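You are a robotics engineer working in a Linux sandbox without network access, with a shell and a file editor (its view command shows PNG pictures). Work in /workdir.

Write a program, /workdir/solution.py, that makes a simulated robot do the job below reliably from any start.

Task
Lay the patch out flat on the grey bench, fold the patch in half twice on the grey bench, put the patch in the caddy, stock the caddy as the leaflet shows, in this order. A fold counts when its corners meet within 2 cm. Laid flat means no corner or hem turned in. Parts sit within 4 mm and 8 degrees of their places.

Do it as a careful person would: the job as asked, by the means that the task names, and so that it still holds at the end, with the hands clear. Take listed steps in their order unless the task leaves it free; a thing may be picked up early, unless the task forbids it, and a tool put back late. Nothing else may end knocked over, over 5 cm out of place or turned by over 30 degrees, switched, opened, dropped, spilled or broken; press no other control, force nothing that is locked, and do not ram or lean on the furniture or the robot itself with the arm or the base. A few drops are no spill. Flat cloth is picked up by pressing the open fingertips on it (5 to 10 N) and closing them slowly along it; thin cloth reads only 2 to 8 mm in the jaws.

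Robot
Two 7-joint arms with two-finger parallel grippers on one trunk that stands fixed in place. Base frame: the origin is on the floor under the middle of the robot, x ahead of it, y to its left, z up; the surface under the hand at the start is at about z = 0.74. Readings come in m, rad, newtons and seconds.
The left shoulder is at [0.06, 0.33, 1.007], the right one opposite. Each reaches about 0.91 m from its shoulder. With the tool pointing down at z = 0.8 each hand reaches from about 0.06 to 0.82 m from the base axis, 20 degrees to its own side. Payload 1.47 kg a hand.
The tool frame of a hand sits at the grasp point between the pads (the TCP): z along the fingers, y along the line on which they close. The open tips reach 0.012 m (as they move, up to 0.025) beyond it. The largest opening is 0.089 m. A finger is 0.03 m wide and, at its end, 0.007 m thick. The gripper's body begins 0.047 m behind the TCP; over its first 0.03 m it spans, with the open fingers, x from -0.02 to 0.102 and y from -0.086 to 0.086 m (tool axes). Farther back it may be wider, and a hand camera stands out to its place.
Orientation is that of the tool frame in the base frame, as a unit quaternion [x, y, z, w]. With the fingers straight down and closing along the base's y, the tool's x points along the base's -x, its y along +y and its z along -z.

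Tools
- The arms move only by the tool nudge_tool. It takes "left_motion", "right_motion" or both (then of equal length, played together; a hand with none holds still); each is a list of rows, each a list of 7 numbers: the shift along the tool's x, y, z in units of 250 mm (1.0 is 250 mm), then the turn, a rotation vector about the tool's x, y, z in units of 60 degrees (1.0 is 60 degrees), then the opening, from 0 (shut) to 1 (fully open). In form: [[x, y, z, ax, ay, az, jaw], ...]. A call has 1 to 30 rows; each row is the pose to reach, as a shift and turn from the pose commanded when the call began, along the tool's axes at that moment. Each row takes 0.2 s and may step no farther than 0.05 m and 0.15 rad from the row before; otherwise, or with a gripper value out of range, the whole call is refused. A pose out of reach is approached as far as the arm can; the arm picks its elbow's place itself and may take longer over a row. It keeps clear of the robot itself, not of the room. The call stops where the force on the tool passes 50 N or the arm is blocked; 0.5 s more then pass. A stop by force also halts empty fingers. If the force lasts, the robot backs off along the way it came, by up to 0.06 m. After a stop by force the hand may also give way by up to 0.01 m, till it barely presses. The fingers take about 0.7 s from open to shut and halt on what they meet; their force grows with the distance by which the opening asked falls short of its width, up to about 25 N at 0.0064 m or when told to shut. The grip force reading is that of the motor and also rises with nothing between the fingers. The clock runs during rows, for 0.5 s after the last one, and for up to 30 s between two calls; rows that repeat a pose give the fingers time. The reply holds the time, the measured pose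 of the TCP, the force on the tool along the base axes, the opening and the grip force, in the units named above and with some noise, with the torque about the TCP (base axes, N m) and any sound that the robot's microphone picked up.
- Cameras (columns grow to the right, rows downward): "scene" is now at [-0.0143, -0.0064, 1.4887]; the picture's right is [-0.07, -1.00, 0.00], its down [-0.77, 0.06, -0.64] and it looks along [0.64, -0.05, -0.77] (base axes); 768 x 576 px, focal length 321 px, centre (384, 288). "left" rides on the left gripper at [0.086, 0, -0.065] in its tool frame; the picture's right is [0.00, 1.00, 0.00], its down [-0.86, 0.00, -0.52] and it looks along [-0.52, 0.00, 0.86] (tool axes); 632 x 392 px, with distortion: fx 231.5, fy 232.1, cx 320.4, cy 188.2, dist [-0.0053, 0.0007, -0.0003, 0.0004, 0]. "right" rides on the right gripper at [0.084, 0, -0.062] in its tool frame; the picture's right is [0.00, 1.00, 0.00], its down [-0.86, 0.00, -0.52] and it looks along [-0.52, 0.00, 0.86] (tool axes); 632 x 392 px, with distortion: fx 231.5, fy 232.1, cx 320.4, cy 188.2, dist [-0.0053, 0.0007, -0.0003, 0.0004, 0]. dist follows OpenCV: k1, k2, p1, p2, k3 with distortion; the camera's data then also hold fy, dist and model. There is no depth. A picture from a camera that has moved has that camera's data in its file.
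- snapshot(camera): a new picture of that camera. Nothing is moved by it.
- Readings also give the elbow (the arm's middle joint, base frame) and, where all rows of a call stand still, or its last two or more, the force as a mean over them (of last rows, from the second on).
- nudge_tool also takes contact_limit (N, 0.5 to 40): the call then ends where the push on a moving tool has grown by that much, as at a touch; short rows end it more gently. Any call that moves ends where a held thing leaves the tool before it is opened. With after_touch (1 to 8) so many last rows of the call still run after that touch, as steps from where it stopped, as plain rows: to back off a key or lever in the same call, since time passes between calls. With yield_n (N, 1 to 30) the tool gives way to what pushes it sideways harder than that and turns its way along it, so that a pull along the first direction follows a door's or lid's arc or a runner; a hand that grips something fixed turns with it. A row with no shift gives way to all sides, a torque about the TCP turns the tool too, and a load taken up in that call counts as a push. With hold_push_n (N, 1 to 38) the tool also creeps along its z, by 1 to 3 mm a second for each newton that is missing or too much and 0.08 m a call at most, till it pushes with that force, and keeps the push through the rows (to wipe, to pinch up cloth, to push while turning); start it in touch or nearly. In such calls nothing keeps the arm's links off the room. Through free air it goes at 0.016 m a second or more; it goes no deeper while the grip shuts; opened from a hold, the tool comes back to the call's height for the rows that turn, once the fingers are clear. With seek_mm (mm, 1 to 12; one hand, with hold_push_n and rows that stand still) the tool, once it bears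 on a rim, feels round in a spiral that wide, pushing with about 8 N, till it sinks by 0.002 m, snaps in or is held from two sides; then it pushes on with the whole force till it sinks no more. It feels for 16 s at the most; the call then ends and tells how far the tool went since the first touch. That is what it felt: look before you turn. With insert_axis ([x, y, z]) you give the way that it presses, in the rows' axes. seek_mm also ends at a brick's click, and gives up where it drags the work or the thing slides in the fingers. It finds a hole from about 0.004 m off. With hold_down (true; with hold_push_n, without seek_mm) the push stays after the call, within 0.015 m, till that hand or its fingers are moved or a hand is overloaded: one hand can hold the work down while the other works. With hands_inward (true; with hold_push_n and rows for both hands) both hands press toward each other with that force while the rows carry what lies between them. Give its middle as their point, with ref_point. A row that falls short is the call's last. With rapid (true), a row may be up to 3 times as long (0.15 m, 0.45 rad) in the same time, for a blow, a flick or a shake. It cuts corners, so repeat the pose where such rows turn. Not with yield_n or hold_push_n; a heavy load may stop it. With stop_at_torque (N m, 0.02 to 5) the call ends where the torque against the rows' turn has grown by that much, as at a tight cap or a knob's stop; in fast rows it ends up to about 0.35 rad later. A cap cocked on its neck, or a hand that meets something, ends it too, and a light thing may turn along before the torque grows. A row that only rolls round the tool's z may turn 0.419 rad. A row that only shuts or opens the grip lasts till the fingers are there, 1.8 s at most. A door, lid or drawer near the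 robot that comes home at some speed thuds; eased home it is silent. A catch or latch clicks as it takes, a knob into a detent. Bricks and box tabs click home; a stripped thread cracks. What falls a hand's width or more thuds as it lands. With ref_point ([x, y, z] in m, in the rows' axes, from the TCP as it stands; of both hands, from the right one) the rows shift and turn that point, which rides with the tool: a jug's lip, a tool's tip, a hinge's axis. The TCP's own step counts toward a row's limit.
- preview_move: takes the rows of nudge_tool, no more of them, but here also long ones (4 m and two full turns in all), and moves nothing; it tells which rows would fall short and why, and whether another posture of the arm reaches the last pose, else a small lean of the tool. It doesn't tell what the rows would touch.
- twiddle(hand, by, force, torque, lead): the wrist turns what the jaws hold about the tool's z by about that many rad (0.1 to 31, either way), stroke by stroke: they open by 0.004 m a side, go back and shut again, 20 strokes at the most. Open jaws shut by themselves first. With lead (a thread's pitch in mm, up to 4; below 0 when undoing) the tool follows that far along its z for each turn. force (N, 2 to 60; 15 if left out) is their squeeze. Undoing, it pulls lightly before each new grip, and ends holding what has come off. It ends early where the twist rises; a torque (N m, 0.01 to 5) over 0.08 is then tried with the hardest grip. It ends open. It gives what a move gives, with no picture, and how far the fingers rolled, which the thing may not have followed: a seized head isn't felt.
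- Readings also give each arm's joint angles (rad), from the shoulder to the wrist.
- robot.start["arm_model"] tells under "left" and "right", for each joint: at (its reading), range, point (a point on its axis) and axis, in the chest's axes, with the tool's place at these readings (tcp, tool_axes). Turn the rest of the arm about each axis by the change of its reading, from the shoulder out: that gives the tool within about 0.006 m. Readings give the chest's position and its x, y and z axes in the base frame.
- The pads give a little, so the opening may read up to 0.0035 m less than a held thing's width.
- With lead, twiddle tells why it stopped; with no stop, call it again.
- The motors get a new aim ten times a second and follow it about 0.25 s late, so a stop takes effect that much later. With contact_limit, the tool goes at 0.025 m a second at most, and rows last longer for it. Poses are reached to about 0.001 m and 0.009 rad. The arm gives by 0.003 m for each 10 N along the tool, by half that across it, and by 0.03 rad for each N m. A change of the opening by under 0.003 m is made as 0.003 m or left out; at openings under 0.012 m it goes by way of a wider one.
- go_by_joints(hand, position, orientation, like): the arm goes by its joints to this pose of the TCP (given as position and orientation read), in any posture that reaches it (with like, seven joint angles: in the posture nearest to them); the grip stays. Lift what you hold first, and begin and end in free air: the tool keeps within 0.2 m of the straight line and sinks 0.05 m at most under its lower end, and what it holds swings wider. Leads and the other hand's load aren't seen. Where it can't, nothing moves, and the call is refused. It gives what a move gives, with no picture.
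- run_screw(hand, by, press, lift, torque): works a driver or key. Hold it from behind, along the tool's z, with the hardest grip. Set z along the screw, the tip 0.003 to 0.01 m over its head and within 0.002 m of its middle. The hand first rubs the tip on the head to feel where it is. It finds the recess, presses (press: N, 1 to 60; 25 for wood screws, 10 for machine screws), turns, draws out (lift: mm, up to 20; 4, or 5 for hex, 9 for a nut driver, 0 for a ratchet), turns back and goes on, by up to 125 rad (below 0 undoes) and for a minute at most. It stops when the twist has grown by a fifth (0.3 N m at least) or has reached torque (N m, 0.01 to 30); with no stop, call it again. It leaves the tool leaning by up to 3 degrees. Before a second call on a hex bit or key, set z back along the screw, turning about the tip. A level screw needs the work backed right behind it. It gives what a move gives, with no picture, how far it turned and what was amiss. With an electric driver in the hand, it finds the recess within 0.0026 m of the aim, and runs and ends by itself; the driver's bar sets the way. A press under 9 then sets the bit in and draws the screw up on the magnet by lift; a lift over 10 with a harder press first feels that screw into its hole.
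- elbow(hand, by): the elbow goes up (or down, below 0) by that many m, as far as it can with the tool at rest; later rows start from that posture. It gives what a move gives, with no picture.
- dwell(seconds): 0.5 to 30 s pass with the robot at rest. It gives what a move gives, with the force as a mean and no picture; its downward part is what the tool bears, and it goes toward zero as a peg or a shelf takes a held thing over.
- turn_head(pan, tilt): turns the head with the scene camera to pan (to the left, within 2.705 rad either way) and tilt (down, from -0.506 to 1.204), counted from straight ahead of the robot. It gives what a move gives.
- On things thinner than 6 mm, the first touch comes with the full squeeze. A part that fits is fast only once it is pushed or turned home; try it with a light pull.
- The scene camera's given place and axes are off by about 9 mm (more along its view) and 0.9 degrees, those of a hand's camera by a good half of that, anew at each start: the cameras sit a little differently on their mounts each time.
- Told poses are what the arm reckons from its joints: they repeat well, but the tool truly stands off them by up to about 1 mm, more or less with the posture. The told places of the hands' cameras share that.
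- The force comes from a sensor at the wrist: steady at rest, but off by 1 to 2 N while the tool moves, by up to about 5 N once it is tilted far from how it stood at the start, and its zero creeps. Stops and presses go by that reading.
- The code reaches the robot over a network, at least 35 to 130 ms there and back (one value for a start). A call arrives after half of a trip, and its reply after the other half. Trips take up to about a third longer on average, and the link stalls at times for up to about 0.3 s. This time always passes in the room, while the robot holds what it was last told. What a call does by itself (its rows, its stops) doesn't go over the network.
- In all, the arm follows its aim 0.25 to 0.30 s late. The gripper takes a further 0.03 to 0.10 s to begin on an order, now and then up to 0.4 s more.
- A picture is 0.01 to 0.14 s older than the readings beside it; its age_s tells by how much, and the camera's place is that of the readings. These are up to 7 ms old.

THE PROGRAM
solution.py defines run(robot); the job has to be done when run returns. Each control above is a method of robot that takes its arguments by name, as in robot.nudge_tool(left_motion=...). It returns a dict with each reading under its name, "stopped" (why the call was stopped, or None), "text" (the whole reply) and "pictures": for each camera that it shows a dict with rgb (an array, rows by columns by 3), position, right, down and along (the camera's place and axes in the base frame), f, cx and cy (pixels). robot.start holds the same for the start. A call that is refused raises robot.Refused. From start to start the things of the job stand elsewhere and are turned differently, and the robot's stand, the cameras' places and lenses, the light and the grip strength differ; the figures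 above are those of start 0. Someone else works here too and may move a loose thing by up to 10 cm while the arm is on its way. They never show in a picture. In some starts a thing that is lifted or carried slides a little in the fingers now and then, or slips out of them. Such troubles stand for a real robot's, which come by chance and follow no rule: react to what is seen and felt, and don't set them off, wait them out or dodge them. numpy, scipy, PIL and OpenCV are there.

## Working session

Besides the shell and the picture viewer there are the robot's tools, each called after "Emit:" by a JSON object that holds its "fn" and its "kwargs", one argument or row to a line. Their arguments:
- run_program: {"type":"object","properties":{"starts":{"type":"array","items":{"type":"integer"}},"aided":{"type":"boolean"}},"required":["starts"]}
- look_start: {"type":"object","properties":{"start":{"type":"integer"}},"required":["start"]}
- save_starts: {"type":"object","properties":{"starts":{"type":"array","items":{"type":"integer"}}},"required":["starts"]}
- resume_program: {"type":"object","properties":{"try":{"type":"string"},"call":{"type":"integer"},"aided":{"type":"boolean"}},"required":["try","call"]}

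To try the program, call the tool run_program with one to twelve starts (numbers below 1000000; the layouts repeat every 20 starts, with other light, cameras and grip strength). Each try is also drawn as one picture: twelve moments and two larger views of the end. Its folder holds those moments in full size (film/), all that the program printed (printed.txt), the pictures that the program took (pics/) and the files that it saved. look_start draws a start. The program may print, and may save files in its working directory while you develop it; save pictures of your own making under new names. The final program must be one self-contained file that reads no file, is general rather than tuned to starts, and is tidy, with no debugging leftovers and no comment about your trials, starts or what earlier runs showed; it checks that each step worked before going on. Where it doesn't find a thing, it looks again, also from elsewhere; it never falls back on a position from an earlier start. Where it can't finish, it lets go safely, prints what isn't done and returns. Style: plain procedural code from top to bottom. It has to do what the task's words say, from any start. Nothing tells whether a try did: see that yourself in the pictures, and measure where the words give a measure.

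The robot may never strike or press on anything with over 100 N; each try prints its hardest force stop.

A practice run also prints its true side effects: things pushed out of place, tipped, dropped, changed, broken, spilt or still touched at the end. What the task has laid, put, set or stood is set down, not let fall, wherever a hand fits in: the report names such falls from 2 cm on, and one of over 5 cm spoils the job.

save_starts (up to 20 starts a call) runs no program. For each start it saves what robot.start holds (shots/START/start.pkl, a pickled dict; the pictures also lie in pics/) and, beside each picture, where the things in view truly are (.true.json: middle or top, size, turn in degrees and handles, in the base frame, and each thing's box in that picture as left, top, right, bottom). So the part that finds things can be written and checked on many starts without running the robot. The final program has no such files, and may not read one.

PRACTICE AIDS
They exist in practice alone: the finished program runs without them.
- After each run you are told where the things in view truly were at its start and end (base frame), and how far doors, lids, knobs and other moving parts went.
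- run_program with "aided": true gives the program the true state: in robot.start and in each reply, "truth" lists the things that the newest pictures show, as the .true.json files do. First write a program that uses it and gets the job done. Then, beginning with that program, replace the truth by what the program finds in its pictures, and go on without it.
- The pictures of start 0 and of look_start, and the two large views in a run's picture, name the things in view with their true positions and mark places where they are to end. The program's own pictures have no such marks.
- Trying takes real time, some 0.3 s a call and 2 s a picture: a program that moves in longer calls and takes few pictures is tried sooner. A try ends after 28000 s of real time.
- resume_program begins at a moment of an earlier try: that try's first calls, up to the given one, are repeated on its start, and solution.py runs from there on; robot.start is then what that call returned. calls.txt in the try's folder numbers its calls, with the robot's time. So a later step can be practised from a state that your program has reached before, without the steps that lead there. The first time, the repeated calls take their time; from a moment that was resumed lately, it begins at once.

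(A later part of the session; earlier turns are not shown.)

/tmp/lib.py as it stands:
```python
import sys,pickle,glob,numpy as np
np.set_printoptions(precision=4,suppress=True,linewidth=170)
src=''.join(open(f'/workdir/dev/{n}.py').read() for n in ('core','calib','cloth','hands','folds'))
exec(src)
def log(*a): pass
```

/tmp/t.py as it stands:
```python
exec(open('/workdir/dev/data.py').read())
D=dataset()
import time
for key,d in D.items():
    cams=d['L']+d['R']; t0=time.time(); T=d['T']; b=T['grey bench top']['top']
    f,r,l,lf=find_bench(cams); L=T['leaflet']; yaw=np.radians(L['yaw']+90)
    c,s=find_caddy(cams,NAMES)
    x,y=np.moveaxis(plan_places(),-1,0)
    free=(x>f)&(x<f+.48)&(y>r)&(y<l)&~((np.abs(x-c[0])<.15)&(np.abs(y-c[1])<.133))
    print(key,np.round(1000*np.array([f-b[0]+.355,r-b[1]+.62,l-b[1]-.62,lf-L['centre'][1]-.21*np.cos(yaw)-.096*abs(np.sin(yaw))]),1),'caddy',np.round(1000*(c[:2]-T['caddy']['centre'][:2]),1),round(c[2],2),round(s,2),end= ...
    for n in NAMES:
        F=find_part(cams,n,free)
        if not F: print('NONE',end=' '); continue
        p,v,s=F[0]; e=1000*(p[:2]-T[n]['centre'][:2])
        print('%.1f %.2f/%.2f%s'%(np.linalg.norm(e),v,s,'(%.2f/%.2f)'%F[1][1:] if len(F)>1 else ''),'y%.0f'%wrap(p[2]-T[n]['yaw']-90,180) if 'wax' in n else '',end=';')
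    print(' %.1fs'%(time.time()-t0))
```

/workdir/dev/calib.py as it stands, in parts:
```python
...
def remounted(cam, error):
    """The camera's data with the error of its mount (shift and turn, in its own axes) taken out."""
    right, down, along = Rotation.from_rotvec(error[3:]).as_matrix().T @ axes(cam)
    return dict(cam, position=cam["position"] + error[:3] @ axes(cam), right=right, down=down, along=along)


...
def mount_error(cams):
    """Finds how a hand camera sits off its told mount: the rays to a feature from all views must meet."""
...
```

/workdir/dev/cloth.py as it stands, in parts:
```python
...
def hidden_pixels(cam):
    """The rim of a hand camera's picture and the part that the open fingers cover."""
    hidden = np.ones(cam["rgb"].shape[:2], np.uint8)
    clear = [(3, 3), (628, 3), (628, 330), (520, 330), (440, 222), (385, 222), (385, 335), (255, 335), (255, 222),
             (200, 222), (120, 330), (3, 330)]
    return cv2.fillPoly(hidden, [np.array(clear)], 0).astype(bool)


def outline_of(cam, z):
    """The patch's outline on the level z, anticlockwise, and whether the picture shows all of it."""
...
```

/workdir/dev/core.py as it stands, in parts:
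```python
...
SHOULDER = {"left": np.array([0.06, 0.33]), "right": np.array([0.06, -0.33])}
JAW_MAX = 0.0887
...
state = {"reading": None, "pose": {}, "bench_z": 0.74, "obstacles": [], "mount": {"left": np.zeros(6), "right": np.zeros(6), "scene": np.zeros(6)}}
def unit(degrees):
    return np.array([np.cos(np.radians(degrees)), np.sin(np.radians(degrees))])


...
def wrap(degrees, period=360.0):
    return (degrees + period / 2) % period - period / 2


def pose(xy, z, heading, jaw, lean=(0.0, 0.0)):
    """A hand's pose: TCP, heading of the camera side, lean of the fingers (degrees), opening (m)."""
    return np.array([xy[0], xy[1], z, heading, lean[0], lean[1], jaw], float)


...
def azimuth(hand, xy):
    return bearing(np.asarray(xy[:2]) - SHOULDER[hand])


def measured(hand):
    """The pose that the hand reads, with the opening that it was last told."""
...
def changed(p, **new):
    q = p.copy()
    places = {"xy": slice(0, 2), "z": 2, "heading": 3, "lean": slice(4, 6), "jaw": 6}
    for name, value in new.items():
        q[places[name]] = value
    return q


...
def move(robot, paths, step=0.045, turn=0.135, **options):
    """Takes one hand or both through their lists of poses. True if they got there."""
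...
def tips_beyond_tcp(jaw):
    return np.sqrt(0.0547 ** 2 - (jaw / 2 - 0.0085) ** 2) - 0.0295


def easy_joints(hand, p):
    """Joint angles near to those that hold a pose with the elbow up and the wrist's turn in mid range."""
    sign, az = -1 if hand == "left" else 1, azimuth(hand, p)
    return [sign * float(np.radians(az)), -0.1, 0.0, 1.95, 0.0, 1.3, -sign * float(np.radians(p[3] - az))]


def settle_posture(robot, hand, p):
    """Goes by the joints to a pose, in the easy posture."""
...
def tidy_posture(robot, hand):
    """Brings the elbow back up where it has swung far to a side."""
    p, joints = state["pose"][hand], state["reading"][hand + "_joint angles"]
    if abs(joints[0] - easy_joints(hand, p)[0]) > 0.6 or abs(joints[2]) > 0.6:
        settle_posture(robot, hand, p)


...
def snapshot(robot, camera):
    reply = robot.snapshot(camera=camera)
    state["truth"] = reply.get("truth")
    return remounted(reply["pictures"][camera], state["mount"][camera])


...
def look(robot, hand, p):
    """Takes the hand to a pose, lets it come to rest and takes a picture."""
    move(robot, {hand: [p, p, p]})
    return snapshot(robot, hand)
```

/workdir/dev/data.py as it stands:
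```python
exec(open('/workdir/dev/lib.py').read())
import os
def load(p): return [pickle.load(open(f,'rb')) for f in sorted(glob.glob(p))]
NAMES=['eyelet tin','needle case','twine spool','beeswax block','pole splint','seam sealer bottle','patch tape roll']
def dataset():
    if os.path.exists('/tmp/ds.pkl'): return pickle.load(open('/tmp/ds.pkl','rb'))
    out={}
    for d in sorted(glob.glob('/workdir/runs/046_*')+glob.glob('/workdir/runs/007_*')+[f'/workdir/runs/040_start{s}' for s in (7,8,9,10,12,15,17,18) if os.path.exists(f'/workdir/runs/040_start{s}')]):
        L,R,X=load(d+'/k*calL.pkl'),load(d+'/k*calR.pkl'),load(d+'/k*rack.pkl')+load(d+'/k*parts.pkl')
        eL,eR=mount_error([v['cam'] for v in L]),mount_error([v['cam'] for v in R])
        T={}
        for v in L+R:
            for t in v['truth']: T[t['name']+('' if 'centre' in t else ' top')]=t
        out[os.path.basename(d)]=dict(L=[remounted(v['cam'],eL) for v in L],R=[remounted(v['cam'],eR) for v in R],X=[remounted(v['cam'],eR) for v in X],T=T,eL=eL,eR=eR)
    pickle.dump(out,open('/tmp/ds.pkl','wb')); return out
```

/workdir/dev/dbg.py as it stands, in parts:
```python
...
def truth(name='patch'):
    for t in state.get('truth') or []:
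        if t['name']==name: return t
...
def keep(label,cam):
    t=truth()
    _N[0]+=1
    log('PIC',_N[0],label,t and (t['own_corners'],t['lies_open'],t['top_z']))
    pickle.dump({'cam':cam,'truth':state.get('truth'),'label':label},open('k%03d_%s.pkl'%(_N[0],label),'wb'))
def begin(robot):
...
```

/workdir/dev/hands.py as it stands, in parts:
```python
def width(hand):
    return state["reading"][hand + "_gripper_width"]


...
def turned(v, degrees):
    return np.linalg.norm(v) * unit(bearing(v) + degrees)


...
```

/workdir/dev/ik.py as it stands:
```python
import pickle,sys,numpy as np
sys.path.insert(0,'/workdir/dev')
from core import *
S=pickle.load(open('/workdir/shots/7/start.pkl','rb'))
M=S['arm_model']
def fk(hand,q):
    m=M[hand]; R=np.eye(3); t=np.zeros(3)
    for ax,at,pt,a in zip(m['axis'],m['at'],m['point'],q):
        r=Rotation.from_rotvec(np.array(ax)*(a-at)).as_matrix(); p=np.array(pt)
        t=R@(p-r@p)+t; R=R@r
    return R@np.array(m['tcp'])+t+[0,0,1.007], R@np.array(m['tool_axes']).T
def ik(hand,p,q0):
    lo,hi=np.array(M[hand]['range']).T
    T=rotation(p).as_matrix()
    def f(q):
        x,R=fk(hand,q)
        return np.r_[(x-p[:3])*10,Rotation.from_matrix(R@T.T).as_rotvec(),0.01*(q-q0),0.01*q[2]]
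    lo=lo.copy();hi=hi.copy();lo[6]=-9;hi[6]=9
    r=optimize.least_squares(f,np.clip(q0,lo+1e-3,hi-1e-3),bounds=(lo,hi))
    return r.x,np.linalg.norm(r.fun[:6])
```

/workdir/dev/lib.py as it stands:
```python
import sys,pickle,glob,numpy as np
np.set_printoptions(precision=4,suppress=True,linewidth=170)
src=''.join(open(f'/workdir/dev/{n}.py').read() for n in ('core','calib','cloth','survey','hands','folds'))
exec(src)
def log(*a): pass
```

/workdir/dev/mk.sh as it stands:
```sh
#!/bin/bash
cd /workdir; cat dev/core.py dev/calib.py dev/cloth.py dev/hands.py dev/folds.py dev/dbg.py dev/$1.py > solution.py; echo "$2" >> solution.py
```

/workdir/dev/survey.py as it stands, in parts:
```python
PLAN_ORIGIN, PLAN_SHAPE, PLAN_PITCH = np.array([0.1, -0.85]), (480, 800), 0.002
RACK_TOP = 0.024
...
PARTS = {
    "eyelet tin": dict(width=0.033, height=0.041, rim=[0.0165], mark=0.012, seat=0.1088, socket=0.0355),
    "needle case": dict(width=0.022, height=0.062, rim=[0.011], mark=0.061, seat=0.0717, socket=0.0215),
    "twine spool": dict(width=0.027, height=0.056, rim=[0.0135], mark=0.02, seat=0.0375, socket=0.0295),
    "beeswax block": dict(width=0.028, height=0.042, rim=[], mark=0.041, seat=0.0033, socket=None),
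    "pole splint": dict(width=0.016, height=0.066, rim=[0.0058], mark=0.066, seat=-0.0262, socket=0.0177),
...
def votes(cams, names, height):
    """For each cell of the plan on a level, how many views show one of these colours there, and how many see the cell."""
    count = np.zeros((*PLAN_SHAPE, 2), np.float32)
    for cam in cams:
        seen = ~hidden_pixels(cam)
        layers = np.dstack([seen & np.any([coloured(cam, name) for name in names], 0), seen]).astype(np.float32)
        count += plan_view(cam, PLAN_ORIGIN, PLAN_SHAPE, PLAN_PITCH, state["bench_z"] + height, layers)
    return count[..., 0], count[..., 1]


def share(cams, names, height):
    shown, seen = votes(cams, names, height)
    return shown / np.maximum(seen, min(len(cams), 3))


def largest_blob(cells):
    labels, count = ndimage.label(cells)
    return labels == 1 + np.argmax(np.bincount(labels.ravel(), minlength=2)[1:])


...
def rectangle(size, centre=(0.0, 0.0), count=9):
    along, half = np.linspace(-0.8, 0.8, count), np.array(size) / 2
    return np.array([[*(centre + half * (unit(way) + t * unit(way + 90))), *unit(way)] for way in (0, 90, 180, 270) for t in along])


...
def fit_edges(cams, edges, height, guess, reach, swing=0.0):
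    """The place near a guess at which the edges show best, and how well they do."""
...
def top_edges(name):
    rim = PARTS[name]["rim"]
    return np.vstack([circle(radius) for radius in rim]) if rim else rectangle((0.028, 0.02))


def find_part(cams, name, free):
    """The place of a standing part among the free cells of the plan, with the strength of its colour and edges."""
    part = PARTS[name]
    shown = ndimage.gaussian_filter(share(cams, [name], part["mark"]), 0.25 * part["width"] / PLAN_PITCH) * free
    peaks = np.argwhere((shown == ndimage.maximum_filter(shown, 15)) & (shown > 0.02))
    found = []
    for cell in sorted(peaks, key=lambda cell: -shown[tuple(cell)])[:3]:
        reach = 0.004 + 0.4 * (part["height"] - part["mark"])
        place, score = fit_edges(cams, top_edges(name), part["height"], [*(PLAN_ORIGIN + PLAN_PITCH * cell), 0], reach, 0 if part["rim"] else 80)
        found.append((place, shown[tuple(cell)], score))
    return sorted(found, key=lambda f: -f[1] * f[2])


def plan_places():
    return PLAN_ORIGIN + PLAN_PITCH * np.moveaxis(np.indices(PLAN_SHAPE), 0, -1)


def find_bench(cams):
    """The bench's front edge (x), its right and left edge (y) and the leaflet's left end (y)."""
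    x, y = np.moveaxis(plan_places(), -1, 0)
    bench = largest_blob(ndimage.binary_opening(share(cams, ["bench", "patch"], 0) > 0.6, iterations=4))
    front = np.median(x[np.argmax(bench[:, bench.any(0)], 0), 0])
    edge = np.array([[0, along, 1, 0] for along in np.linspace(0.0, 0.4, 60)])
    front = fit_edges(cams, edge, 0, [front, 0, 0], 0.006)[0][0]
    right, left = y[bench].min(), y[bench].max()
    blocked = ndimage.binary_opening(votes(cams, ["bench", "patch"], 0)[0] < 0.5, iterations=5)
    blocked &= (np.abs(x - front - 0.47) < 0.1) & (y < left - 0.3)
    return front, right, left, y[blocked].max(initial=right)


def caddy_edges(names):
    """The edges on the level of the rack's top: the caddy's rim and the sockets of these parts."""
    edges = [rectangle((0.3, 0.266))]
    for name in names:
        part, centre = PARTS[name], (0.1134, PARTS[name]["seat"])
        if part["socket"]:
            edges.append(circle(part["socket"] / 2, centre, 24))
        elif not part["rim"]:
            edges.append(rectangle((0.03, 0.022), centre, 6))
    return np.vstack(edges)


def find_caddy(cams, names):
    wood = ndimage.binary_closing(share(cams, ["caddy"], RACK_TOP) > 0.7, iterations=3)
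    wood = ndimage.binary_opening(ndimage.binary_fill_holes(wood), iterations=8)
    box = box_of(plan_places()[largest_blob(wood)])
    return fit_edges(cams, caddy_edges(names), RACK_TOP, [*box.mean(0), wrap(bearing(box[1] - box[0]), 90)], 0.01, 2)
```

```bash
cd /workdir; sed -i "s/L=T\['leaflet'\]/L=T.get('leaflet',dict(yaw=-90,centre=[0,0,0]))/" /tmp/t.py; python3 /tmp/t.py
```

```text
007_start20 [  -4.3   -6.     2.  -250. ] caddy [-0.6 -0.1] -0.06 0.71 | 1.7 0.30/0.60 ;1.4 0.84/0.60(0.14/0.37) ;0.6 0.46/0.78 ;1.7 0.79/0.69 y0;1.1 0.55/0.79(0.37/0.26) ;0.5 0.53/0.59 ;10.4 0.61/0.46 ; 3.4s
007_start23 [  -3.9  172.     4.  -428. ] caddy [0.4 0.4] -0.09 0.77 | 0.2 0.33/0.62 ;0.6 0.83/0.53(0.49/0.68) ;0.4 0.66/0.76 ;0.3 0.82/0.69 y-0;1.1 0.56/0.77(0.37/0.67) ;0.5 0.55/0.52 ;7.7 0.50/0.47(0.06/0.32) ; 3.5s
007_start46 [-4.9 -8.   6.  -9.9] caddy [-0.1  1.7] -0.06 0.71 | 2.4 0.48/0.68 ;1.0 0.82/0.54(0.22/0.35) ;1.2 0.37/0.76 ;2.1 0.79/0.65 y0;298.9 0.61/0.26(0.58/0.18) ;2.1 0.62/0.62 ;9.0 0.52/0.44 ; 3.4s
007_start51 [ -5.3  -4.    6.  -15.5] caddy [0.  1.4] 0.18 0.72 | 2.6 0.44/0.63 ;1.3 0.85/0.61(0.37/0.56) ;1.3 0.39/0.79 ;1.7 0.76/0.71(0.06/0.24) y-0;636.4 0.73/0.24(0.52/0.24) ;1.8 0.53/0.60 ;11.6 0.44/0.43 ; 3.6s
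007_start77 [-5.2 -8.   6.  -2.2] caddy [-0.6 -0.4] -0.12 0.7 | 1.7 0.32/0.62 ;0.7 0.78/0.50(0.46/0.56) ;0.8 0.69/0.74 ;0.5 0.78/0.66(0.04/0.35) y-0;632.4 0.77/0.27(0.73/0.21) ;0.2 0.50/0.55 ;0.6 0.57/0.69 ; 3.6s
007_start93 [ -4.  -10.    4.  -20.9] caddy [0.2 0.8] 0.14 0.67 | 2.7 0.20/0.54 ;1.0 0.83/0.54(0.22/0.59) ;1.3 0.38/0.75 ;1.8 0.77/0.66(0.05/0.30) y-0;356.6 0.57/0.27(0.61/0.23) ;0.8 0.48/0.53 ;9.6 0.57/0.45(0.09/0.38) ; 3.7s
040_start10 [-4.  -8.   4.  -6.6] caddy [1.  1.6] 0.29 0.67 | 2.1 0.44/0.48 ;1.6 0.80/0.43(0.18/0.30) ;1.5 0.38/0.71 ;1.7 0.76/0.63(0.04/0.42) y-0;1.2 0.50/0.70(0.60/0.19) ;1.7 0.48/0.53 ;9.1 0.48/0.45 ; 3.7s
040_start17 [-5.1 -6.   6.  -3.2] caddy [0.6 1.5] 0.21 0.75 | 2.0 0.33/0.62 ;1.2 0.87/0.58(0.36/0.59) ;0.2 0.54/0.77 ;0.9 0.80/0.68(0.04/0.45) y-0;1.0 0.54/0.78(0.74/0.29) ;1.7 0.60/0.60 ;10.9 0.51/0.45 ; 3.8s
040_start9 [-3.3 -8.   2.  -2.2] caddy [2.3 0.2] 0.12 0.77 | 1.0 0.63/0.51 ;1.6 0.84/0.55(0.15/0.41) ;1.8 0.46/0.78 ;1.8 0.80/0.70(0.02/0.31) y-0;1.1 0.57/0.81(0.22/0.38) ;0.9 0.53/0.58 ;9.1 0.55/0.45 ; 4.0s
046_start0 [-4.6 -4.   2.   0.4] caddy [1.4 1.9] 0.29 0.77 | 1.7 0.31/0.63 ;1.2 0.85/0.65(0.23/0.39) ;1.3 0.51/0.81 ;0.8 0.79/0.73(0.10/0.38) y0;0.8 0.62/0.81(0.22/0.35) ;1.9 0.50/0.62 ;11.2 0.56/0.49 ; 4.0s
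046_start1 [-3.7 -4.   4.  -4.6] caddy [-0.5  2.2] -0.02 0.7 | 3.5 0.40/0.59 ;0.8 0.82/0.55(0.52/0.62) ;1.7 0.48/0.75 ;1.9 0.80/0.63(0.04/0.32) y0;1.3 0.55/0.72(0.36/0.62) ;3.8 0.60/0.50 ;11.5 0.46/0.44 ; 4.0s
046_start11 [ -3.3  -6.    4.  -31.5] caddy [2.8 1.2] 0.3 0.76 | 2.3 0.28/0.53 ;1.3 0.75/0.60(0.32/0.55) ;1.5 0.58/0.78 ;1.6 0.43/0.71(0.08/0.31) y0;1.3 0.57/0.79(0.56/0.17) ;1.7 0.58/0.63 ;10.9 0.43/0.46(0.03/0.28) ; 4.2s
046_start13 [-5.3 -8.  -4.  -9.9] caddy [-1.  -0.7] -0.15 0.75 | 2.3 0.33/0.54 ;1.1 0.84/0.60(0.14/0.66) ;2.0 0.44/0.81 ;2.4 0.84/0.69(0.02/0.35) y0;1.8 0.61/0.83(0.53/0.27) ;2.2 0.55/0.62 ;10.2 0.56/0.47(0.08/0.33) ; 3.9s
046_start14 [-4.3 -4.   4.  -5.3] caddy [-0.6  2.3] 0.15 0.75 | 1.6 0.63/0.52 ;0.1 0.85/0.58(0.45/0.64) ;1.4 0.48/0.81 ;0.6 0.79/0.71(0.07/0.39) y-0;1.3 0.63/0.82(0.36/0.62) ;0.3 0.54/0.59 ;11.0 0.54/0.45 ; 3.9s
046_start16 [ -3.6  -6.    2.  -14.2] caddy [1.3 2.2] 0.45 0.68 | 1.8 0.46/0.49 ;0.8 0.77/0.46(0.50/0.61) ;0.7 0.50/0.65 ;1.3 0.73/0.58(0.02/0.44) y1;0.8 0.52/0.69(0.41/0.63) ;0.7 0.49/0.49 ;10.4 0.55/0.46 ; 4.0s
046_start19 [-5.2 -4.   6.  -7.2] caddy [-0.1  1.1] 0.08 0.76 | 1.1 0.62/0.57 ;0.4 0.85/0.61(0.14/0.38) ;1.8 0.81/0.80 ;1.6 0.81/0.72(0.10/0.35) y0;0.9 0.61/0.85(0.28/0.21) ;0.4 0.56/0.63 ;11.2 0.67/0.47 ; 4.4s
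046_start2 [-5.1 -6.   4.  -4.6] caddy [-0.   1.3] 0.1 0.77 | 1.2 0.22/0.69 ;1.0 0.87/0.63(0.30/0.60) ;1.5 0.75/0.81 ;0.8 0.80/0.72(0.04/0.42) y0;0.7 0.62/0.85(0.35/0.62) ;1.9 0.60/0.56 ;11.6 0.65/0.47 ; 4.3s
046_start3 [ -4.8 186.    4.  -17.2] caddy [0.7 0.8] 0.11 0.77 | 1.0 0.31/0.63 ;1.2 0.87/0.56(0.30/0.60) ;0.2 0.63/0.76 ;0.7 0.79/0.71 y0;0.5 0.58/0.82(0.39/0.38) ;1.1 0.61/0.59 ;10.7 0.51/0.44 ; 4.0s
046_start4 [-4.4 -6.   6.  -5.7] caddy [0.  1.8] -0.01 0.77 | 1.6 0.74/0.53 ;1.0 0.87/0.61(0.14/0.39) ;0.7 0.78/0.78 ;1.6 0.74/0.70(0.05/0.31) y-0;1.0 0.62/0.81(0.20/0.34) ;1.8 0.53/0.57 ;11.6 0.64/0.47(0.02/0.29) ; 4.3s
046_start5 [ -3.6  -8.    4.  -16.6] caddy [1.4 0.8] 0.06 0.75 | 0.6 0.26/0.53 ;1.1 0.83/0.53(0.38/0.61) ;1.3 0.32/0.78 ;0.4 0.76/0.69(0.03/0.33) y0;1.1 0.54/0.78(0.54/0.27) ;1.9 0.51/0.58 ;1.6 0.53/0.66 ; 4.5s
046_start6 [-4.8 -4.   0.  -9.9] caddy [-0.   0.8] 0.06 0.78 | 1.0 0.20/0.65 ;0.6 0.80/0.49(0.20/0.36) ;0.6 0.29/0.83 ;1.4 0.85/0.72(0.10/0.24) y1;0.3 0.54/0.80(0.63/0.20) ;0.8 0.53/0.60 ;10.2 0.48/0.46(0.02/0.27) ; 4.4s
```

```bash
cd /workdir; python3 - <<'E'
s=open('dev/survey.py').read()
a=s.index('def find_part('); b=s.index('def plan_places')
s=s[:a]+'''def find_part(cams, name, free):
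    """The place (x, y, turn) of a part that stands on one of the free cells of the plan, or None."""
    part, best = PARTS[name], (0.0, None)
    shown = ndimage.gaussian_filter(share(cams, [name], part["mark"]), 0.25 * part["width"] / PLAN_PITCH) * free
    peaks = np.argwhere((shown == ndimage.maximum_filter(shown, 15)) & (shown > 0.06))
    for cell in sorted(peaks, key=lambda cell: -shown[tuple(cell)])[:12]:
        guess, reach = [*(PLAN_ORIGIN + PLAN_PITCH * cell), 0], 0.3 * (part["width"] + part["height"] - part["mark"])
        place, clear = fit_edges(cams, top_edges(name), part["height"], guess, reach, 0 if part["rim"] else 80)
        log('  cand', name, place.round(4), round(float(shown[tuple(cell)]), 2), round(clear, 2))  #D
        if clear > 0.36 and shown[tuple(cell)] * clear > best[0]:
            best = shown[tuple(cell)] * clear, place
    return best[1]


def find_parts(cams, names):
    """The places of those of the named parts that the views show. The plainer colours are sought last."""
    cells, places = plan_places(), {}
    ahead, aside = np.moveaxis(cells - [state["front"], 0], -1, 0)
    along, across = ((cells - state["caddy"][:2]) @ unit(state["caddy"][2] + way) for way in (0, 90))
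    free = (ahead > 0) & (ahead < 0.52) & (aside > state["sides"][0]) & (aside < state["sides"][1])
    free &= (np.abs(along) > 0.152) | (np.abs(across) > 0.135)
    for name in sorted(names, key=lambda name: ["needle case", "pole splint", name].index(name) % 2 + (name in ("needle case", "pole splint"))):
        place = find_part(cams, name, free)
        if place is not None:
            places[name] = place
            free &= np.linalg.norm(cells - place[:2], axis=2) > PARTS[name]["width"] / 2 + 0.007
    return places


'''+s[b:]
s=s.replace('''key=lambda name: ["needle case", "pole splint", name].index(name) % 2 + (name in ("needle case", "pole splint")))''','''key=lambda name: (name == "pole splint", name == "needle case"))''')
open('dev/survey.py','w').write(s)
E
cat > /tmp/t.py <<'E'
exec(open('/workdir/dev/data.py').read())
D=dataset()
import time
for key,d in D.items():
    cams=d['L']+d['R']; t0=time.time(); T=d['T']; b=T['grey bench top']['top']
    f,r,l,lf=find_bench(cams); state.update(front=f,sides=(l-1.25,l))
    c,s=find_caddy(cams,NAMES); state['caddy']=c
    print(key,end=' ')
    for sub in (cams,[d['R'][k] for k in (0,3,4)]):
        P=find_parts(sub,NAMES)
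        print(' '.join('%4.1f'%(1000*np.linalg.norm(P[n][:2]-T[n]['centre'][:2])) if n in P else 'NONE' for n in NAMES),end=' | ')
    print(' %.1fs'%(time.time()-t0))
E
python3 /tmp/t.py
cat > /tmp/u.py <<'E'
exec(open('/workdir/dev/ik.py').read())
import json,glob
np.set_printoptions(precision=2,suppress=True,linewidth=170)
P=[]
for s in range(20):
    for t in json.load(open(glob.glob(f'/workdir/shots/{s}/pics/*scene*.true.json')[0])):
        if 'tilt' in t and t['name'] not in('caddy','leaflet'): P.append((np.linalg.norm(np.array(t['centre'][:2])-SHOULDER['right']),s,t['name'],t['centre'][:2]))
P.sort()
for r,s,n,xy in P[:6]+P[-3:]:
    for z in (.787,.9):
        p=pose(xy,z,azimuth('right',xy)-60,0); q,e=ik('right',p,np.array(easy_joints('right',p)))
        print(round(r,3),s,n,xy,z,q,round(e,4))
E
python3 /tmp/u.py
```

```text
007_start20  1.7  1.3  0.6  1.8  1.2  0.4  1.6 |  2.7  1.9  0.8 21.4  1.2  0.9  2.3 |  5.3s
007_start23  0.3  0.6  0.4  0.3  1.1  0.6  0.6 |  0.3  0.8  0.2  0.5  1.0  0.6  0.8 |  5.5s
007_start46  2.4  1.0  1.3  2.0  1.6  2.0  1.1 |  1.8  1.1  0.5  0.2 273.9  1.5  9.3 |  5.2s
007_start51  2.7  1.2  1.3  1.6  1.8  1.8  2.3 |  1.5  1.1  1.2  1.4  1.7  1.5  2.2 |  5.6s
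007_start77  1.8  0.7  0.8  0.5  0.6  0.2  0.6 |  2.5  0.9  1.2  0.5  0.8  2.6  0.9 |  5.2s
007_start93  2.7  1.1  1.2  1.9  1.6  0.8  1.3 |  1.1  1.2  0.3  0.5  0.5 12.9  0.3 |  5.5s
040_start10  2.2  1.5  1.4  1.6  1.3  1.7  1.1 |  0.3  0.4  1.7  0.2  1.4  2.4  1.4 |  5.6s
040_start17  2.0  1.1  0.2  1.0  1.0  1.7  0.6 |  1.5  0.6  0.3  0.5  1.4  1.6  0.6 |  5.3s
040_start9  1.0  1.7  1.8  1.8  1.2  1.0  1.3 |  1.3  2.1  2.2  1.8  1.2  1.1  1.4 |  5.3s
046_start0  1.7  1.2  1.3  0.7  0.8  2.0  1.5 | NONE  1.8  0.7  0.2  0.4  1.9  1.6 |  5.5s
046_start1  3.6  0.8  1.7  2.0  1.3  3.8  2.5 |  2.3  0.8  0.8  0.4  0.4 10.5  0.9 |  5.4s
046_start11  2.4  1.3  1.5  1.7  1.3  1.7  2.4 |  0.8  1.1  1.2  1.2  1.6  1.8  2.3 |  6.2s
046_start13  2.2  1.1  2.0  2.3  1.9  2.2  2.1 |  3.3  1.7  2.1  2.9  2.3  2.7  1.0 |  5.5s
046_start14  1.7  0.2  1.4  0.6  1.3  0.3  0.8 |  2.0  0.1  1.5  0.6  1.3  0.7  1.0 |  5.2s
046_start16  2.1  0.8  0.8  1.3  0.8  0.7  2.1 |  0.8  1.0  1.1  0.4  0.1  0.6  0.3 |  5.4s
046_start19  1.1  0.5  1.9  1.6  0.9  0.4  1.0 |  1.1  0.3  2.0  1.4  0.6  0.1  2.2 |  5.6s
046_start2  1.2  0.9  1.5  0.8  0.7  1.9  1.3 |  1.0  0.5  1.1  0.5  0.4  1.5  2.2 |  5.5s
046_start3  1.0  1.1  0.2  0.7  0.6  1.1  0.5 |  0.5  0.8  0.4  0.4  0.3  0.6  0.6 |  5.1s
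046_start4  1.6  1.1  0.7  1.6  1.0  1.8  1.6 |  0.4  0.2  0.6  0.5  0.5  0.9  1.2 |  5.5s
046_start5  0.6  1.2  1.2  0.5  1.1  1.9  1.0 |  0.9  0.9  1.4  0.6  1.1  1.1  1.0 |  5.5s
046_start6  1.0  0.5  0.7  1.4  0.3  0.8  0.4 |  0.6  0.6  0.5  1.1  0.2  0.6  0.5 |  5.5s
```

```bash
cd /workdir; ls shots shots/3 shots/3/pics | head -50; head -c 900 shots/3/pics/*scene*.true.json
```

```text
shots:
0
1
10
11
12
13
14
15
16
17
18
19
2
3
4
5
6
7
8
9

shots/3:
pics
start.pkl

shots/3/pics:
000_left.json
000_left.png
000_left.true.json
000_right.json
000_right.png
000_right.true.json
000_scene.json
000_scene.png
000_scene.true.json
{"time_s": 0.0, "things": [{"name": "patch", "centre": [0.492, 0.155, 0.759], "corners": [[0.395, 0.117, 0.764], [0.483, 0.06, 0.758], [0.619, 0.193, 0.764], [0.496, 0.239, 0.754]], "top_z": 0.794, "own_corners": [[0.48, 0.151, 0.741], [0.395, 0.117, 0.764], [0.461, 0.209, 0.764], [0.607, 0.175, 0.751]], "lies_open": 0.24, "box": [282, 272, 344, 336]}, {"name": "grey bench", "top": [0.675, -0.15, 0.74], "size": [1.24, 0.71], "yaw": -90.0}, {"name": "caddy", "top": [0.493, -0.48, 0.746], "size": [0.25, 0.22], "yaw": -90.0}, {"name": "eyelet tin", "centre": [0.601, -0.311, 0.76], "size": [0.033, 0.033, 0.041], "yaw": 18.0, "tilt": 0, "foot_top_z": [0.74, 0.781], "box": [452, 258, 465, 274]}, {"name": "needle case", "centre": [0.576, -0.253, 0.771], "size": [0.022, 0.022, 0.062], "yaw": -139.0, "tilt": 0, "foot_top_z": [0.74, 0.802], "box": [438, 262, 447, 280]}, {"name": "twine spool", "ce
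```

```bash
cd /workdir; sed -i "s/\[0\])):/[0]))['things']:/" /tmp/u.py; python3 /tmp/u.py; python3 - <<'E'
import pickle
S=pickle.load(open('/workdir/shots/7/start.pkl','rb'))
print(S['arm_model']['right']['range'])
E
```

```text
0.213 13 needle case [0.244, -0.222] 0.787 [ 0.53 -0.55  0.    3.14  0.    0.56  1.05] 0.0002
0.213 13 needle case [0.244, -0.222] 0.9 [ 0.53 -0.94  0.    2.95  0.    1.13  1.05] 0.0002
0.221 10 seam sealer bottle [0.248, -0.213] 0.787 [ 0.56 -0.51 -0.    3.11  0.    0.54  1.05] 0.0002
0.221 10 seam sealer bottle [0.248, -0.213] 0.9 [ 0.56 -0.89  0.    2.93  0.    1.1   1.05] 0.0002
0.23 1 eyelet tin [0.288, -0.298] 0.787 [ 0.14 -0.46  0.    3.08  0.    0.52  1.05] 0.0002
0.23 1 eyelet tin [0.288, -0.298] 0.9 [ 0.14 -0.84  0.    2.91  0.    1.08  1.05] 0.0002
0.237 12 needle case [0.264, -0.209] 0.787 [ 0.54 -0.42  0.    3.06  0.    0.51  1.05] 0.0002
0.237 12 needle case [0.264, -0.209] 0.9 [ 0.54 -0.81  0.    2.89  0.    1.06  1.05] 0.0002
0.241 8 needle case [0.266, -0.204] 0.787 [ 0.55 -0.4   0.    3.04  0.    0.5   1.05] 0.0002
0.241 8 needle case [0.266, -0.204] 0.9 [ 0.55 -0.78  0.    2.88  0.    1.05  1.05] 0.0002
0.265 6 eyelet tin [0.24, -0.136] 0.787 [ 0.82 -0.3   0.    2.97  0.    0.48  1.05] 0.0002
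0.265 6 eyelet tin [0.24, -0.136] 0.9 [ 0.82 -0.67  0.    2.82  0.    0.99  1.05] 0.0002
0.656 14 eyelet tin [0.665, -0.077] 0.787 [0.4  0.84 0.   1.33 0.   0.97 1.05] 0.0001
0.656 14 eyelet tin [0.665, -0.077] 0.9 [0.4  0.71 0.   1.21 0.   1.21 1.05] 0.0002
0.672 4 eyelet tin [0.691, -0.098] 0.787 [0.35 0.91 0.   1.21 0.   1.02 1.05] 0.0002
0.672 4 eyelet tin [0.691, -0.098] 0.9 [0.35 0.8  0.   1.08 0.   1.27 1.05] 0.0003
0.679 19 patch tape roll [0.706, -0.121] 0.787 [0.31 0.94 0.   1.15 0.   1.05 1.05] 0.0002
0.679 19 patch tape roll [0.706, -0.121] 0.9 [0.31 0.83 0.   1.01 0.   1.3  1.05] 0.0004
[[-3.05433, 3.05433], [-2.02458, 2.05949], [-3.05433, 3.05433], [-0.05236, 3.15905], [-3.05433, 3.05433], [-1.65806, 3.10669], [-3.05433, 3.05433]]
```

```bash
cd /workdir; cp dev/survey.py dev/survey_0.py; python3 - <<'E'
import re
s=open('dev/survey.py').read()
a=s.index('def find_bench('); b=s.index('def caddy_edges')
s=s[:a]+'''def find_bench(cams):
    """Notes the bench's front and left edge, and the ground that the leaflet covers."""
    cells = plan_places()
    x, y = np.moveaxis(cells, -1, 0)
    bench = largest_blob(ndimage.binary_opening(share(cams, ["bench", "patch"], 0) > 0.6, iterations=4))
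    guess = np.median(x[np.argmax(bench[:, bench.any(0)], 0), 0])
    edge = np.array([[0, along, 1, 0] for along in np.linspace(0.0, 0.4, 60)])
    state["front"], state["left"] = fit_edges(cams, edge, 0, [guess, 0, 0], 0.006)[0][0] + 0.0045, y[bench].max()
    blocked = (np.abs(x - state["front"] - 0.48) < 0.11) & (np.abs(state["left"] - y - 0.7) < 0.4)
    blocked = ndimage.binary_opening(blocked & (votes(cams, ["bench", "patch"], 0)[0] < 0.5), iterations=6)
    state["leaflet"] = cells[::5, ::5][blocked[::5, ::5]]


'''+s[b:]
s=s.replace('''(aside > state["sides"][0]) & (aside < state["sides"][1])''','''(aside < state["left"]) & (aside > state["left"] - 1.24)''')
s=s.replace('''seen = ~hidden_pixels(cam)''','''seen = ~hidden_pixels(cam)''')
s+='''

def tour(robot, hand):
    """Pictures of the bench from several sides."""
    stops = {"left": [((0.32, 0.28), 1.1, -20, 30), ((0.5, 0.3), 1.04, -80, 30), ((0.45, 0.1), 1.05, -150, 15),
                      ((0.32, -0.05), 1.0, -30, 35), ((0.4, 0.0), 1.07, 60, 10), ((0.45, 0.12), 0.98, 0, 40)],
             "right": [((0.08, -0.9), 1.08, 0, 25), ((0.16, -0.87), 1.02, 80, 25), ((0.2, -0.82), 1.04, 150, 15),
                       ((0.12, -0.68), 1.0, 20, 15), ((0.14, -0.67), 1.04, -70, 20), ((0.06, -0.72), 0.96, 0, 40)]}[hand]
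    origin = np.array([state["front"], state["left"]]) if hand == "right" else np.zeros(2)
    return [look(robot, hand, pose(origin + xy, z, heading, JAW_MAX, lean * unit(heading))) for xy, z, heading, lean in stops]


def calibrated_tour(robot, hand):
    cams = tour(robot, hand)
    for cam in cams: keep('cal' + hand[0].upper(), cam)  #D
    state["mount"][hand] = mount_error(cams)
    return [remounted(cam, state["mount"][hand]) for cam in cams]


def note_things(cams, names):
    """Notes where the caddy and the loose parts stand, and from where on to the left the bench is free."""
    state["caddy"] = find_caddy(cams, names)[0]
    state["parts"] = find_parts(cams, names)
    state["obstacles"] = [(place[:2], PARTS[name]["width"] / 2, PARTS[name]["height"]) for name, place in state["parts"].items()]
    ends = [place[1] + (0.07 if top > 0.06 else 0.055) for place, _, top in state["obstacles"]]
    limit = max(ends + [state["leaflet"][:, 1].max(initial=0) + 0.04, 0.0])
    state["limit"] = max(limit, min(limit + 0.02, 0.08))


def survey(robot):
    """Calibrates the hand cameras and finds the bench and what is on it. Gives the patch's place."""
    settle_posture(robot, "right", pose([0.33, -0.42], 1.05, 20, JAW_MAX))
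    settle_posture(robot, "left", pose([0.35, 0.25], 1.08, 0, JAW_MAX))
    cams = calibrated_tour(robot, "left")
    find_bench(cams)
    move(robot, {"left": [pose([0.35, 0.55], 1.06, 0, 0.06)]})
    cams += calibrated_tour(robot, "right")
    find_bench(cams)
    note_things(cams, PARTS)
    return plan_places()[largest_blob(share(cams, ["patch"], 0.01) > 0.6)].mean(0)
'''
open('dev/survey.py','w').write(s)
s=open('dev/cloth.py').read()
s=s.replace('''    return cv2.fillPoly(hidden, [np.array(clear)], 0).astype(bool)''','''    cv2.fillPoly(hidden, [np.array(clear)], 0)
    if cam.get("holding"):
        hidden[186:, 215:425] = 1
    return hidden.astype(bool)''')
open('dev/cloth.py','w').write(s)
E
cat > dev/stock.py <<'E'


SEAT_FLOOR = 0.006
CARRY_HEIGHT = 0.095


def seat_of(name):
    return state["caddy"][:2] + turned(np.array([0.1134, PARTS[name]["seat"]]), state["caddy"][2])


def seat_height(name):
    return RACK_TOP if name == "patch tape roll" else SEAT_FLOOR


def grip_height(name):
    """How far above a part's foot the fingertips take it."""
    return 0.008 if name == "patch tape roll" else 0.025


def part_pose(name, xy, foot, heading, jaw):
    """The right hand's pose round a part whose foot is so high above the bench."""
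    return pose(xy, state["bench_z"] + foot + grip_height(name) + tips_beyond_tcp(PARTS[name]["width"]), heading, jaw)


def foot_height(name):
    return measured("right")[2] - part_pose(name, (0, 0), 0, 0, 0)[2]


def holds_part(name):
    return abs(width("right") - PARTS[name]["width"] + 0.001) < 0.004


def room_round(name, xy, heading, jaw):
    """The least gap between the hand and other things when it takes a part there."""
    rim = rectangle((0.3, 0.266), count=25)[:, :2] * 1.0
    things = [(state["caddy"][:2] + turned(point, state["caddy"][2]), 0.0, RACK_TOP) for point in rim]
    things += [(point, -0.02, 0.2) for point in state["leaflet"]]
    things += [(state["parts"][other][:2] if other in state["parts"] else seat_of(other), part["width"] / 2, part["height"])
               for other, part in PARTS.items() if other != name]
    gaps = [0.012]
    for place, radius, top in things:
        ahead, aside, rise = (place - xy) @ unit(heading), abs((place - xy) @ unit(heading + 90)), top - grip_height(name)
        back, front, side = (0.016, 0.016, 0.009) if rise < 0.025 else (0.02, 0.02, 0.022) if rise < 0.064 else (0.04, 0.115, 0.045)
        if rise > 0:
            gaps.append(np.hypot(max(ahead - front, -ahead - back, 0), max(aside - jaw / 2 - side, 0)) - radius)
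    return min(gaps)


def grasp_heading(name, place, jaw):
    """The heading that leaves the hand most room, with the camera away from the arm's base."""
    out = azimuth("right", place)
    turns = np.arange(-150.0, 151, 10) if PARTS[name]["rim"] else wrap(place[2] - out + np.array([90, -90]))
    near = np.linalg.norm(place[:2] - SHOULDER["right"]) < 0.36
    costs = [abs(out + turn + 90) / 90 - 1000 * room_round(name, place[:2], out + turn, jaw)
             + max(abs(turn) - (60 if near else 150), 0) / 5 for turn in turns]
    log('HEADING', name, round(out + turns[np.argmin(costs)]), 'az', round(out), 'room %.4f' % room_round(name, place[:2], out + turns[np.argmin(costs)], jaw))  #D
    return out + turns[np.argmin(costs)]


def pick_part(robot, name):
    """Looks at a part from right above it, takes it and lifts it. False if it is not there or not held."""
    part, place = PARTS[name], state["parts"][name]
    jaw, cams = part["width"] + 0.012, []
    heading = grasp_heading(name, place, jaw)
    for foot in (0.15, 0.075):
        cams.append(look(robot, "right", part_pose(name, place, foot, heading, JAW_MAX)))
        keep('pick', cams[-1]); watch()  #D
        place, clear = fit_edges(cams[-1:], top_edges(name), part["height"], place, 0.005, 0 if part["rim"] else 6)
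        log('PICK', name, place.round(4), round(clear, 2), truth(name))  #D
        if clear < 0.36:
            return False
    place = fit_edges(cams, top_edges(name), part["height"], place, 0.002, 0 if part["rim"] else 2)[0]
    if not part["rim"]:
        heading += wrap(place[2] + 90 - heading, 180)
    move(robot, {"right": [part_pose(name, place, foot, heading, jaw) for foot in (0.07, 0.065, 0.06, 0.055)]})
    if move(robot, {"right": [part_pose(name, place, 0, heading, jaw)]}, step=0.01, contact_limit=4):
        move(robot, {"right": [part_pose(name, place, 0, heading, part["width"] + gap) for gap in (0.006, 0.002, -0.003, -0.01, -0.01, -0.01)]})
    log('GRIP', name, width('right'), state['reading']['right_grip_force'], state['reading']['right_force'])  #D
    if not holds_part(name):
        move(robot, {"right": [changed(measured("right"), jaw=jaw)]})
    move(robot, {"right": [part_pose(name, place, foot, heading, state["pose"]["right"][6]) for foot in (0.02, CARRY_HEIGHT)]}, step=0.025)
    return holds_part(name)


def seat_part(robot, name):
    """Carries a part to its place in the rack, looks at that and lowers the part into it. True if it went home."""
    part, grip = PARTS[name], state["pose"]["right"][6]
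    move(robot, {"right": [part_pose(name, seat_of(name), CARRY_HEIGHT, state["caddy"][2] - 90, grip)] * 3}, step=0.035)
    cam = dict(snapshot(robot, "right"), holding=True)
    keep('seat', cam); watch(); in_hand(name)  #D
    empty = list(PARTS)[list(PARTS).index(name):]
    state["caddy"], clear = fit_edges([cam], caddy_edges(empty), RACK_TOP, state["caddy"], 0.005, 1)
    log('CADDY', state["caddy"].round(4), round(clear, 2), width('right'))  #D
    if not holds_part(name) or clear < 0.36:
        return False
    if name != "patch tape roll":
        state["caddy"], clear = fit_edges([cam], caddy_edges(empty[:2])[36:], RACK_TOP, state["caddy"], 0.0015)
        log('SOCKET', state["caddy"].round(4), round(clear, 2))  #D
    seat, heading, home = seat_of(name), state["caddy"][2] - 90, seat_height(name)
    move(robot, {"right": [part_pose(name, seat, home + 0.032, heading, grip)] * 2}, step=0.025)
    move(robot, {"right": [part_pose(name, seat, home - 0.004, heading, grip)]}, step=0.004, contact_limit=4)
    log('DOWN', name, 'foot %.4f' % foot_height(name), state['reading']['right_force'], state['reading']['right_ft_torque'], state['reading']['stopped'])  #D
    if foot_height(name) > home + 0.01:
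        move(robot, {"right": [measured("right")] * 3}, hold_push_n=8, seek_mm=4)
        log('SEEK', name, 'foot %.4f' % foot_height(name), (measured('right')[:2] - seat).round(4))  #D
    return foot_height(name) < home + 0.01


def release_part(robot, name):
    p, jaw = measured("right"), PARTS[name]["width"] + 0.012
    move(robot, {"right": [changed(p, jaw=jaw)]})
    move(robot, {"right": [changed(p, jaw=jaw, z=p[2] + 0.06), part_pose(name, p, CARRY_HEIGHT, p[3], JAW_MAX)]}, step=0.03)


def stock_caddy(robot):
    for name in PARTS:
        for attempt in range(3):
            if attempt or name not in state["parts"]:
                log('RESURVEY')  #D
                note_things(tour(robot, "right"), list(PARTS)[list(PARTS).index(name):])
            if name in state["parts"] and pick_part(robot, name):
                seated = seat_part(robot, name)
                release_part(robot, name)
                cam = snapshot(robot, "right")
                keep('done', cam); watch()  #D
                place, clear = fit_edges([cam], top_edges(name), seat_height(name) + PARTS[name]["height"], [*seat_of(name), state["caddy"][2]], 0.008)
                log('DONE', name, seated, (place[:2] - seat_of(name)).round(4), round(clear, 2), truth(name))  #D
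                del state["parts"][name]
                break
        tidy_posture(robot, "right")
E
cat >> dev/dbg.py <<'E'
_W={}
def watch():
    for t in state.get('truth') or []:
        if 'tilt' in t:
            c=np.array(t['centre']); o=_W.get(t['name'])
            if o is not None and np.linalg.norm(c-o)>0.0025: log('  MOVED',t['name'],o,c,t['tilt'],t['yaw'])
            _W[t['name']]=c
def in_hand(name):
    t=truth(name)
    if t: log('INHAND',name,np.round(1000*(np.array(t['centre'][:2])-measured('right')[:2]),1),'foot %.1f'%(1000*(t['foot_top_z'][0]-.74-foot_height(name))),'tilt',t['tilt'],'yaw',t['yaw'])
E
cat > dev/exp26.py <<'E'

def run(robot):
    begin(robot); watch()
    c=survey(robot)
    log('SURVEY',state['front'],state['left'],state['limit'],c,state['caddy'],{k:v.round(4).tolist() for k,v in state['parts'].items()})
    stock_caddy(robot)
E
sed -i 's#dev/cloth.py dev/hands.py dev/folds.py#dev/cloth.py dev/survey.py dev/hands.py dev/folds.py dev/stock.py#' dev/mk.sh; sed -i "s/'hands','folds')/'hands','folds','stock')/" dev/lib.py
sed -i "s/^    log('PIC',_N\[0\],label,t and.*/    log('PIC',_N[0],label,*([t['own_corners'],t['lies_open'],t['top_z']] if t and label in ('see','scene','tray') else []))/" dev/dbg.py
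dev/mk.sh exp26 ""; cat > /tmp/t.py <<'E'
exec(open('/workdir/dev/data.py').read())
D=dataset()
for key,d in D.items():
    T=d['T']; b=T['grey bench top']['top']; L=T.get('leaflet',dict(yaw=-90,centre=[0,0,0])); yaw=np.radians(L['yaw']+90)
    print(key,end=' ')
    for cams in (d['L'],d['L']+d['R']):
        find_bench(cams)
        print(np.round(1000*np.array([state['front']-b[0]+.355,state['left']-b[1]-.62,state['leaflet'][:,1].max()-L['centre'][1]-.21*np.cos(yaw)-.096*abs(np.sin(yaw)),state['leaflet'][:,0].min()-state['front']]),1),len(state['leaflet']),end=' ')
    print()
E
python3 /tmp/t.py
```

```text
007_start20 [   0.3    2.  -270.   379.7] 530 [   0.2    2.  -270.   519.8] 266 
007_start23 [   0.6    4.  -440.   379.4] 719 [   0.6    4.  -440.   419.4] 479 
007_start46 [ -0.5   6.  -11.9 480.5] 317 [ -0.4   6.  -11.9 480.4] 228 
007_start51 [ -0.3   6.  -21.5 370.3] 912 [ -0.8   6.  -21.5 400.8] 263 
007_start77 [ -0.6   6.   -2.2 370.6] 841 [ -0.7   6.  -12.2 430.7] 495 
007_start93 [  0.9   4.  -12.9 379.1] 631 [  0.5   4.  -32.9 439.5] 277 
040_start10 [  0.7   4.  -12.6 489.3] 356 [  0.5   4.  -12.6 489.5] 318 
040_start17 [ -0.6   6.   -3.2 420.6] 711 [ -0.6   6.   -3.2 430.6] 576 
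040_start9 [  1.3   2.   -4.2 468.7] 402 [  1.2   2.   -4.2 478.8] 391 
046_start0 [  1.3   2.   46.4 518.7] 364 [ -0.1   2.    6.4 520.1] 235 
046_start1 [  0.6   4.  -10.6 449.4] 445 [  0.8   4.  -10.6 449.2] 312 
046_start11 [  2.9   4.  -31.5 397.1] 631 [  1.2   4.  -41.5 418.8] 322 
046_start13 [ -2.1  -4.  -13.9 432.1] 492 [ -0.8  -4.  -13.9 440.8] 403 
046_start14 [  0.1   4.  144.7 439.9] 552 [  0.2   4.   -5.3 439.8] 427 
046_start16 [  1.3   2.  -16.2 388.7] 762 [  0.9   2.  -16.2 399.1] 439 
046_start19 [ -1.1   6.   78.8 371.1] 537 [ -0.7   6.  -11.2 370.7] 423 
046_start2 [ -0.6   4.   -6.6 370.6] 574 [ -0.6   4.   -6.6 370.6] 417 
046_start3 [  0.    4.  218.8 400. ] 644 [ -0.3   4.  -21.2 400.3] 486 
046_start4 [  0.2   6.    0.3 379.8] 320 [  0.1   6.    0.3 409.9] 275 
046_start5 [  1.8   4.  -14.6 418.2] 506 [  0.9   4.  -24.6 429.1] 349 
046_start6 [ -0.4   0.  -11.9 470.4] 359 [ -0.3   0.  -11.9 470.3] 334 
```

```bash
cd /workdir; sed -i 's/max(initial=0) + 0.04, 0.0/max(initial=0) + 0.05, 0.0/' dev/survey.py; dev/mk.sh exp26 ""
```

```text
(no output)
```

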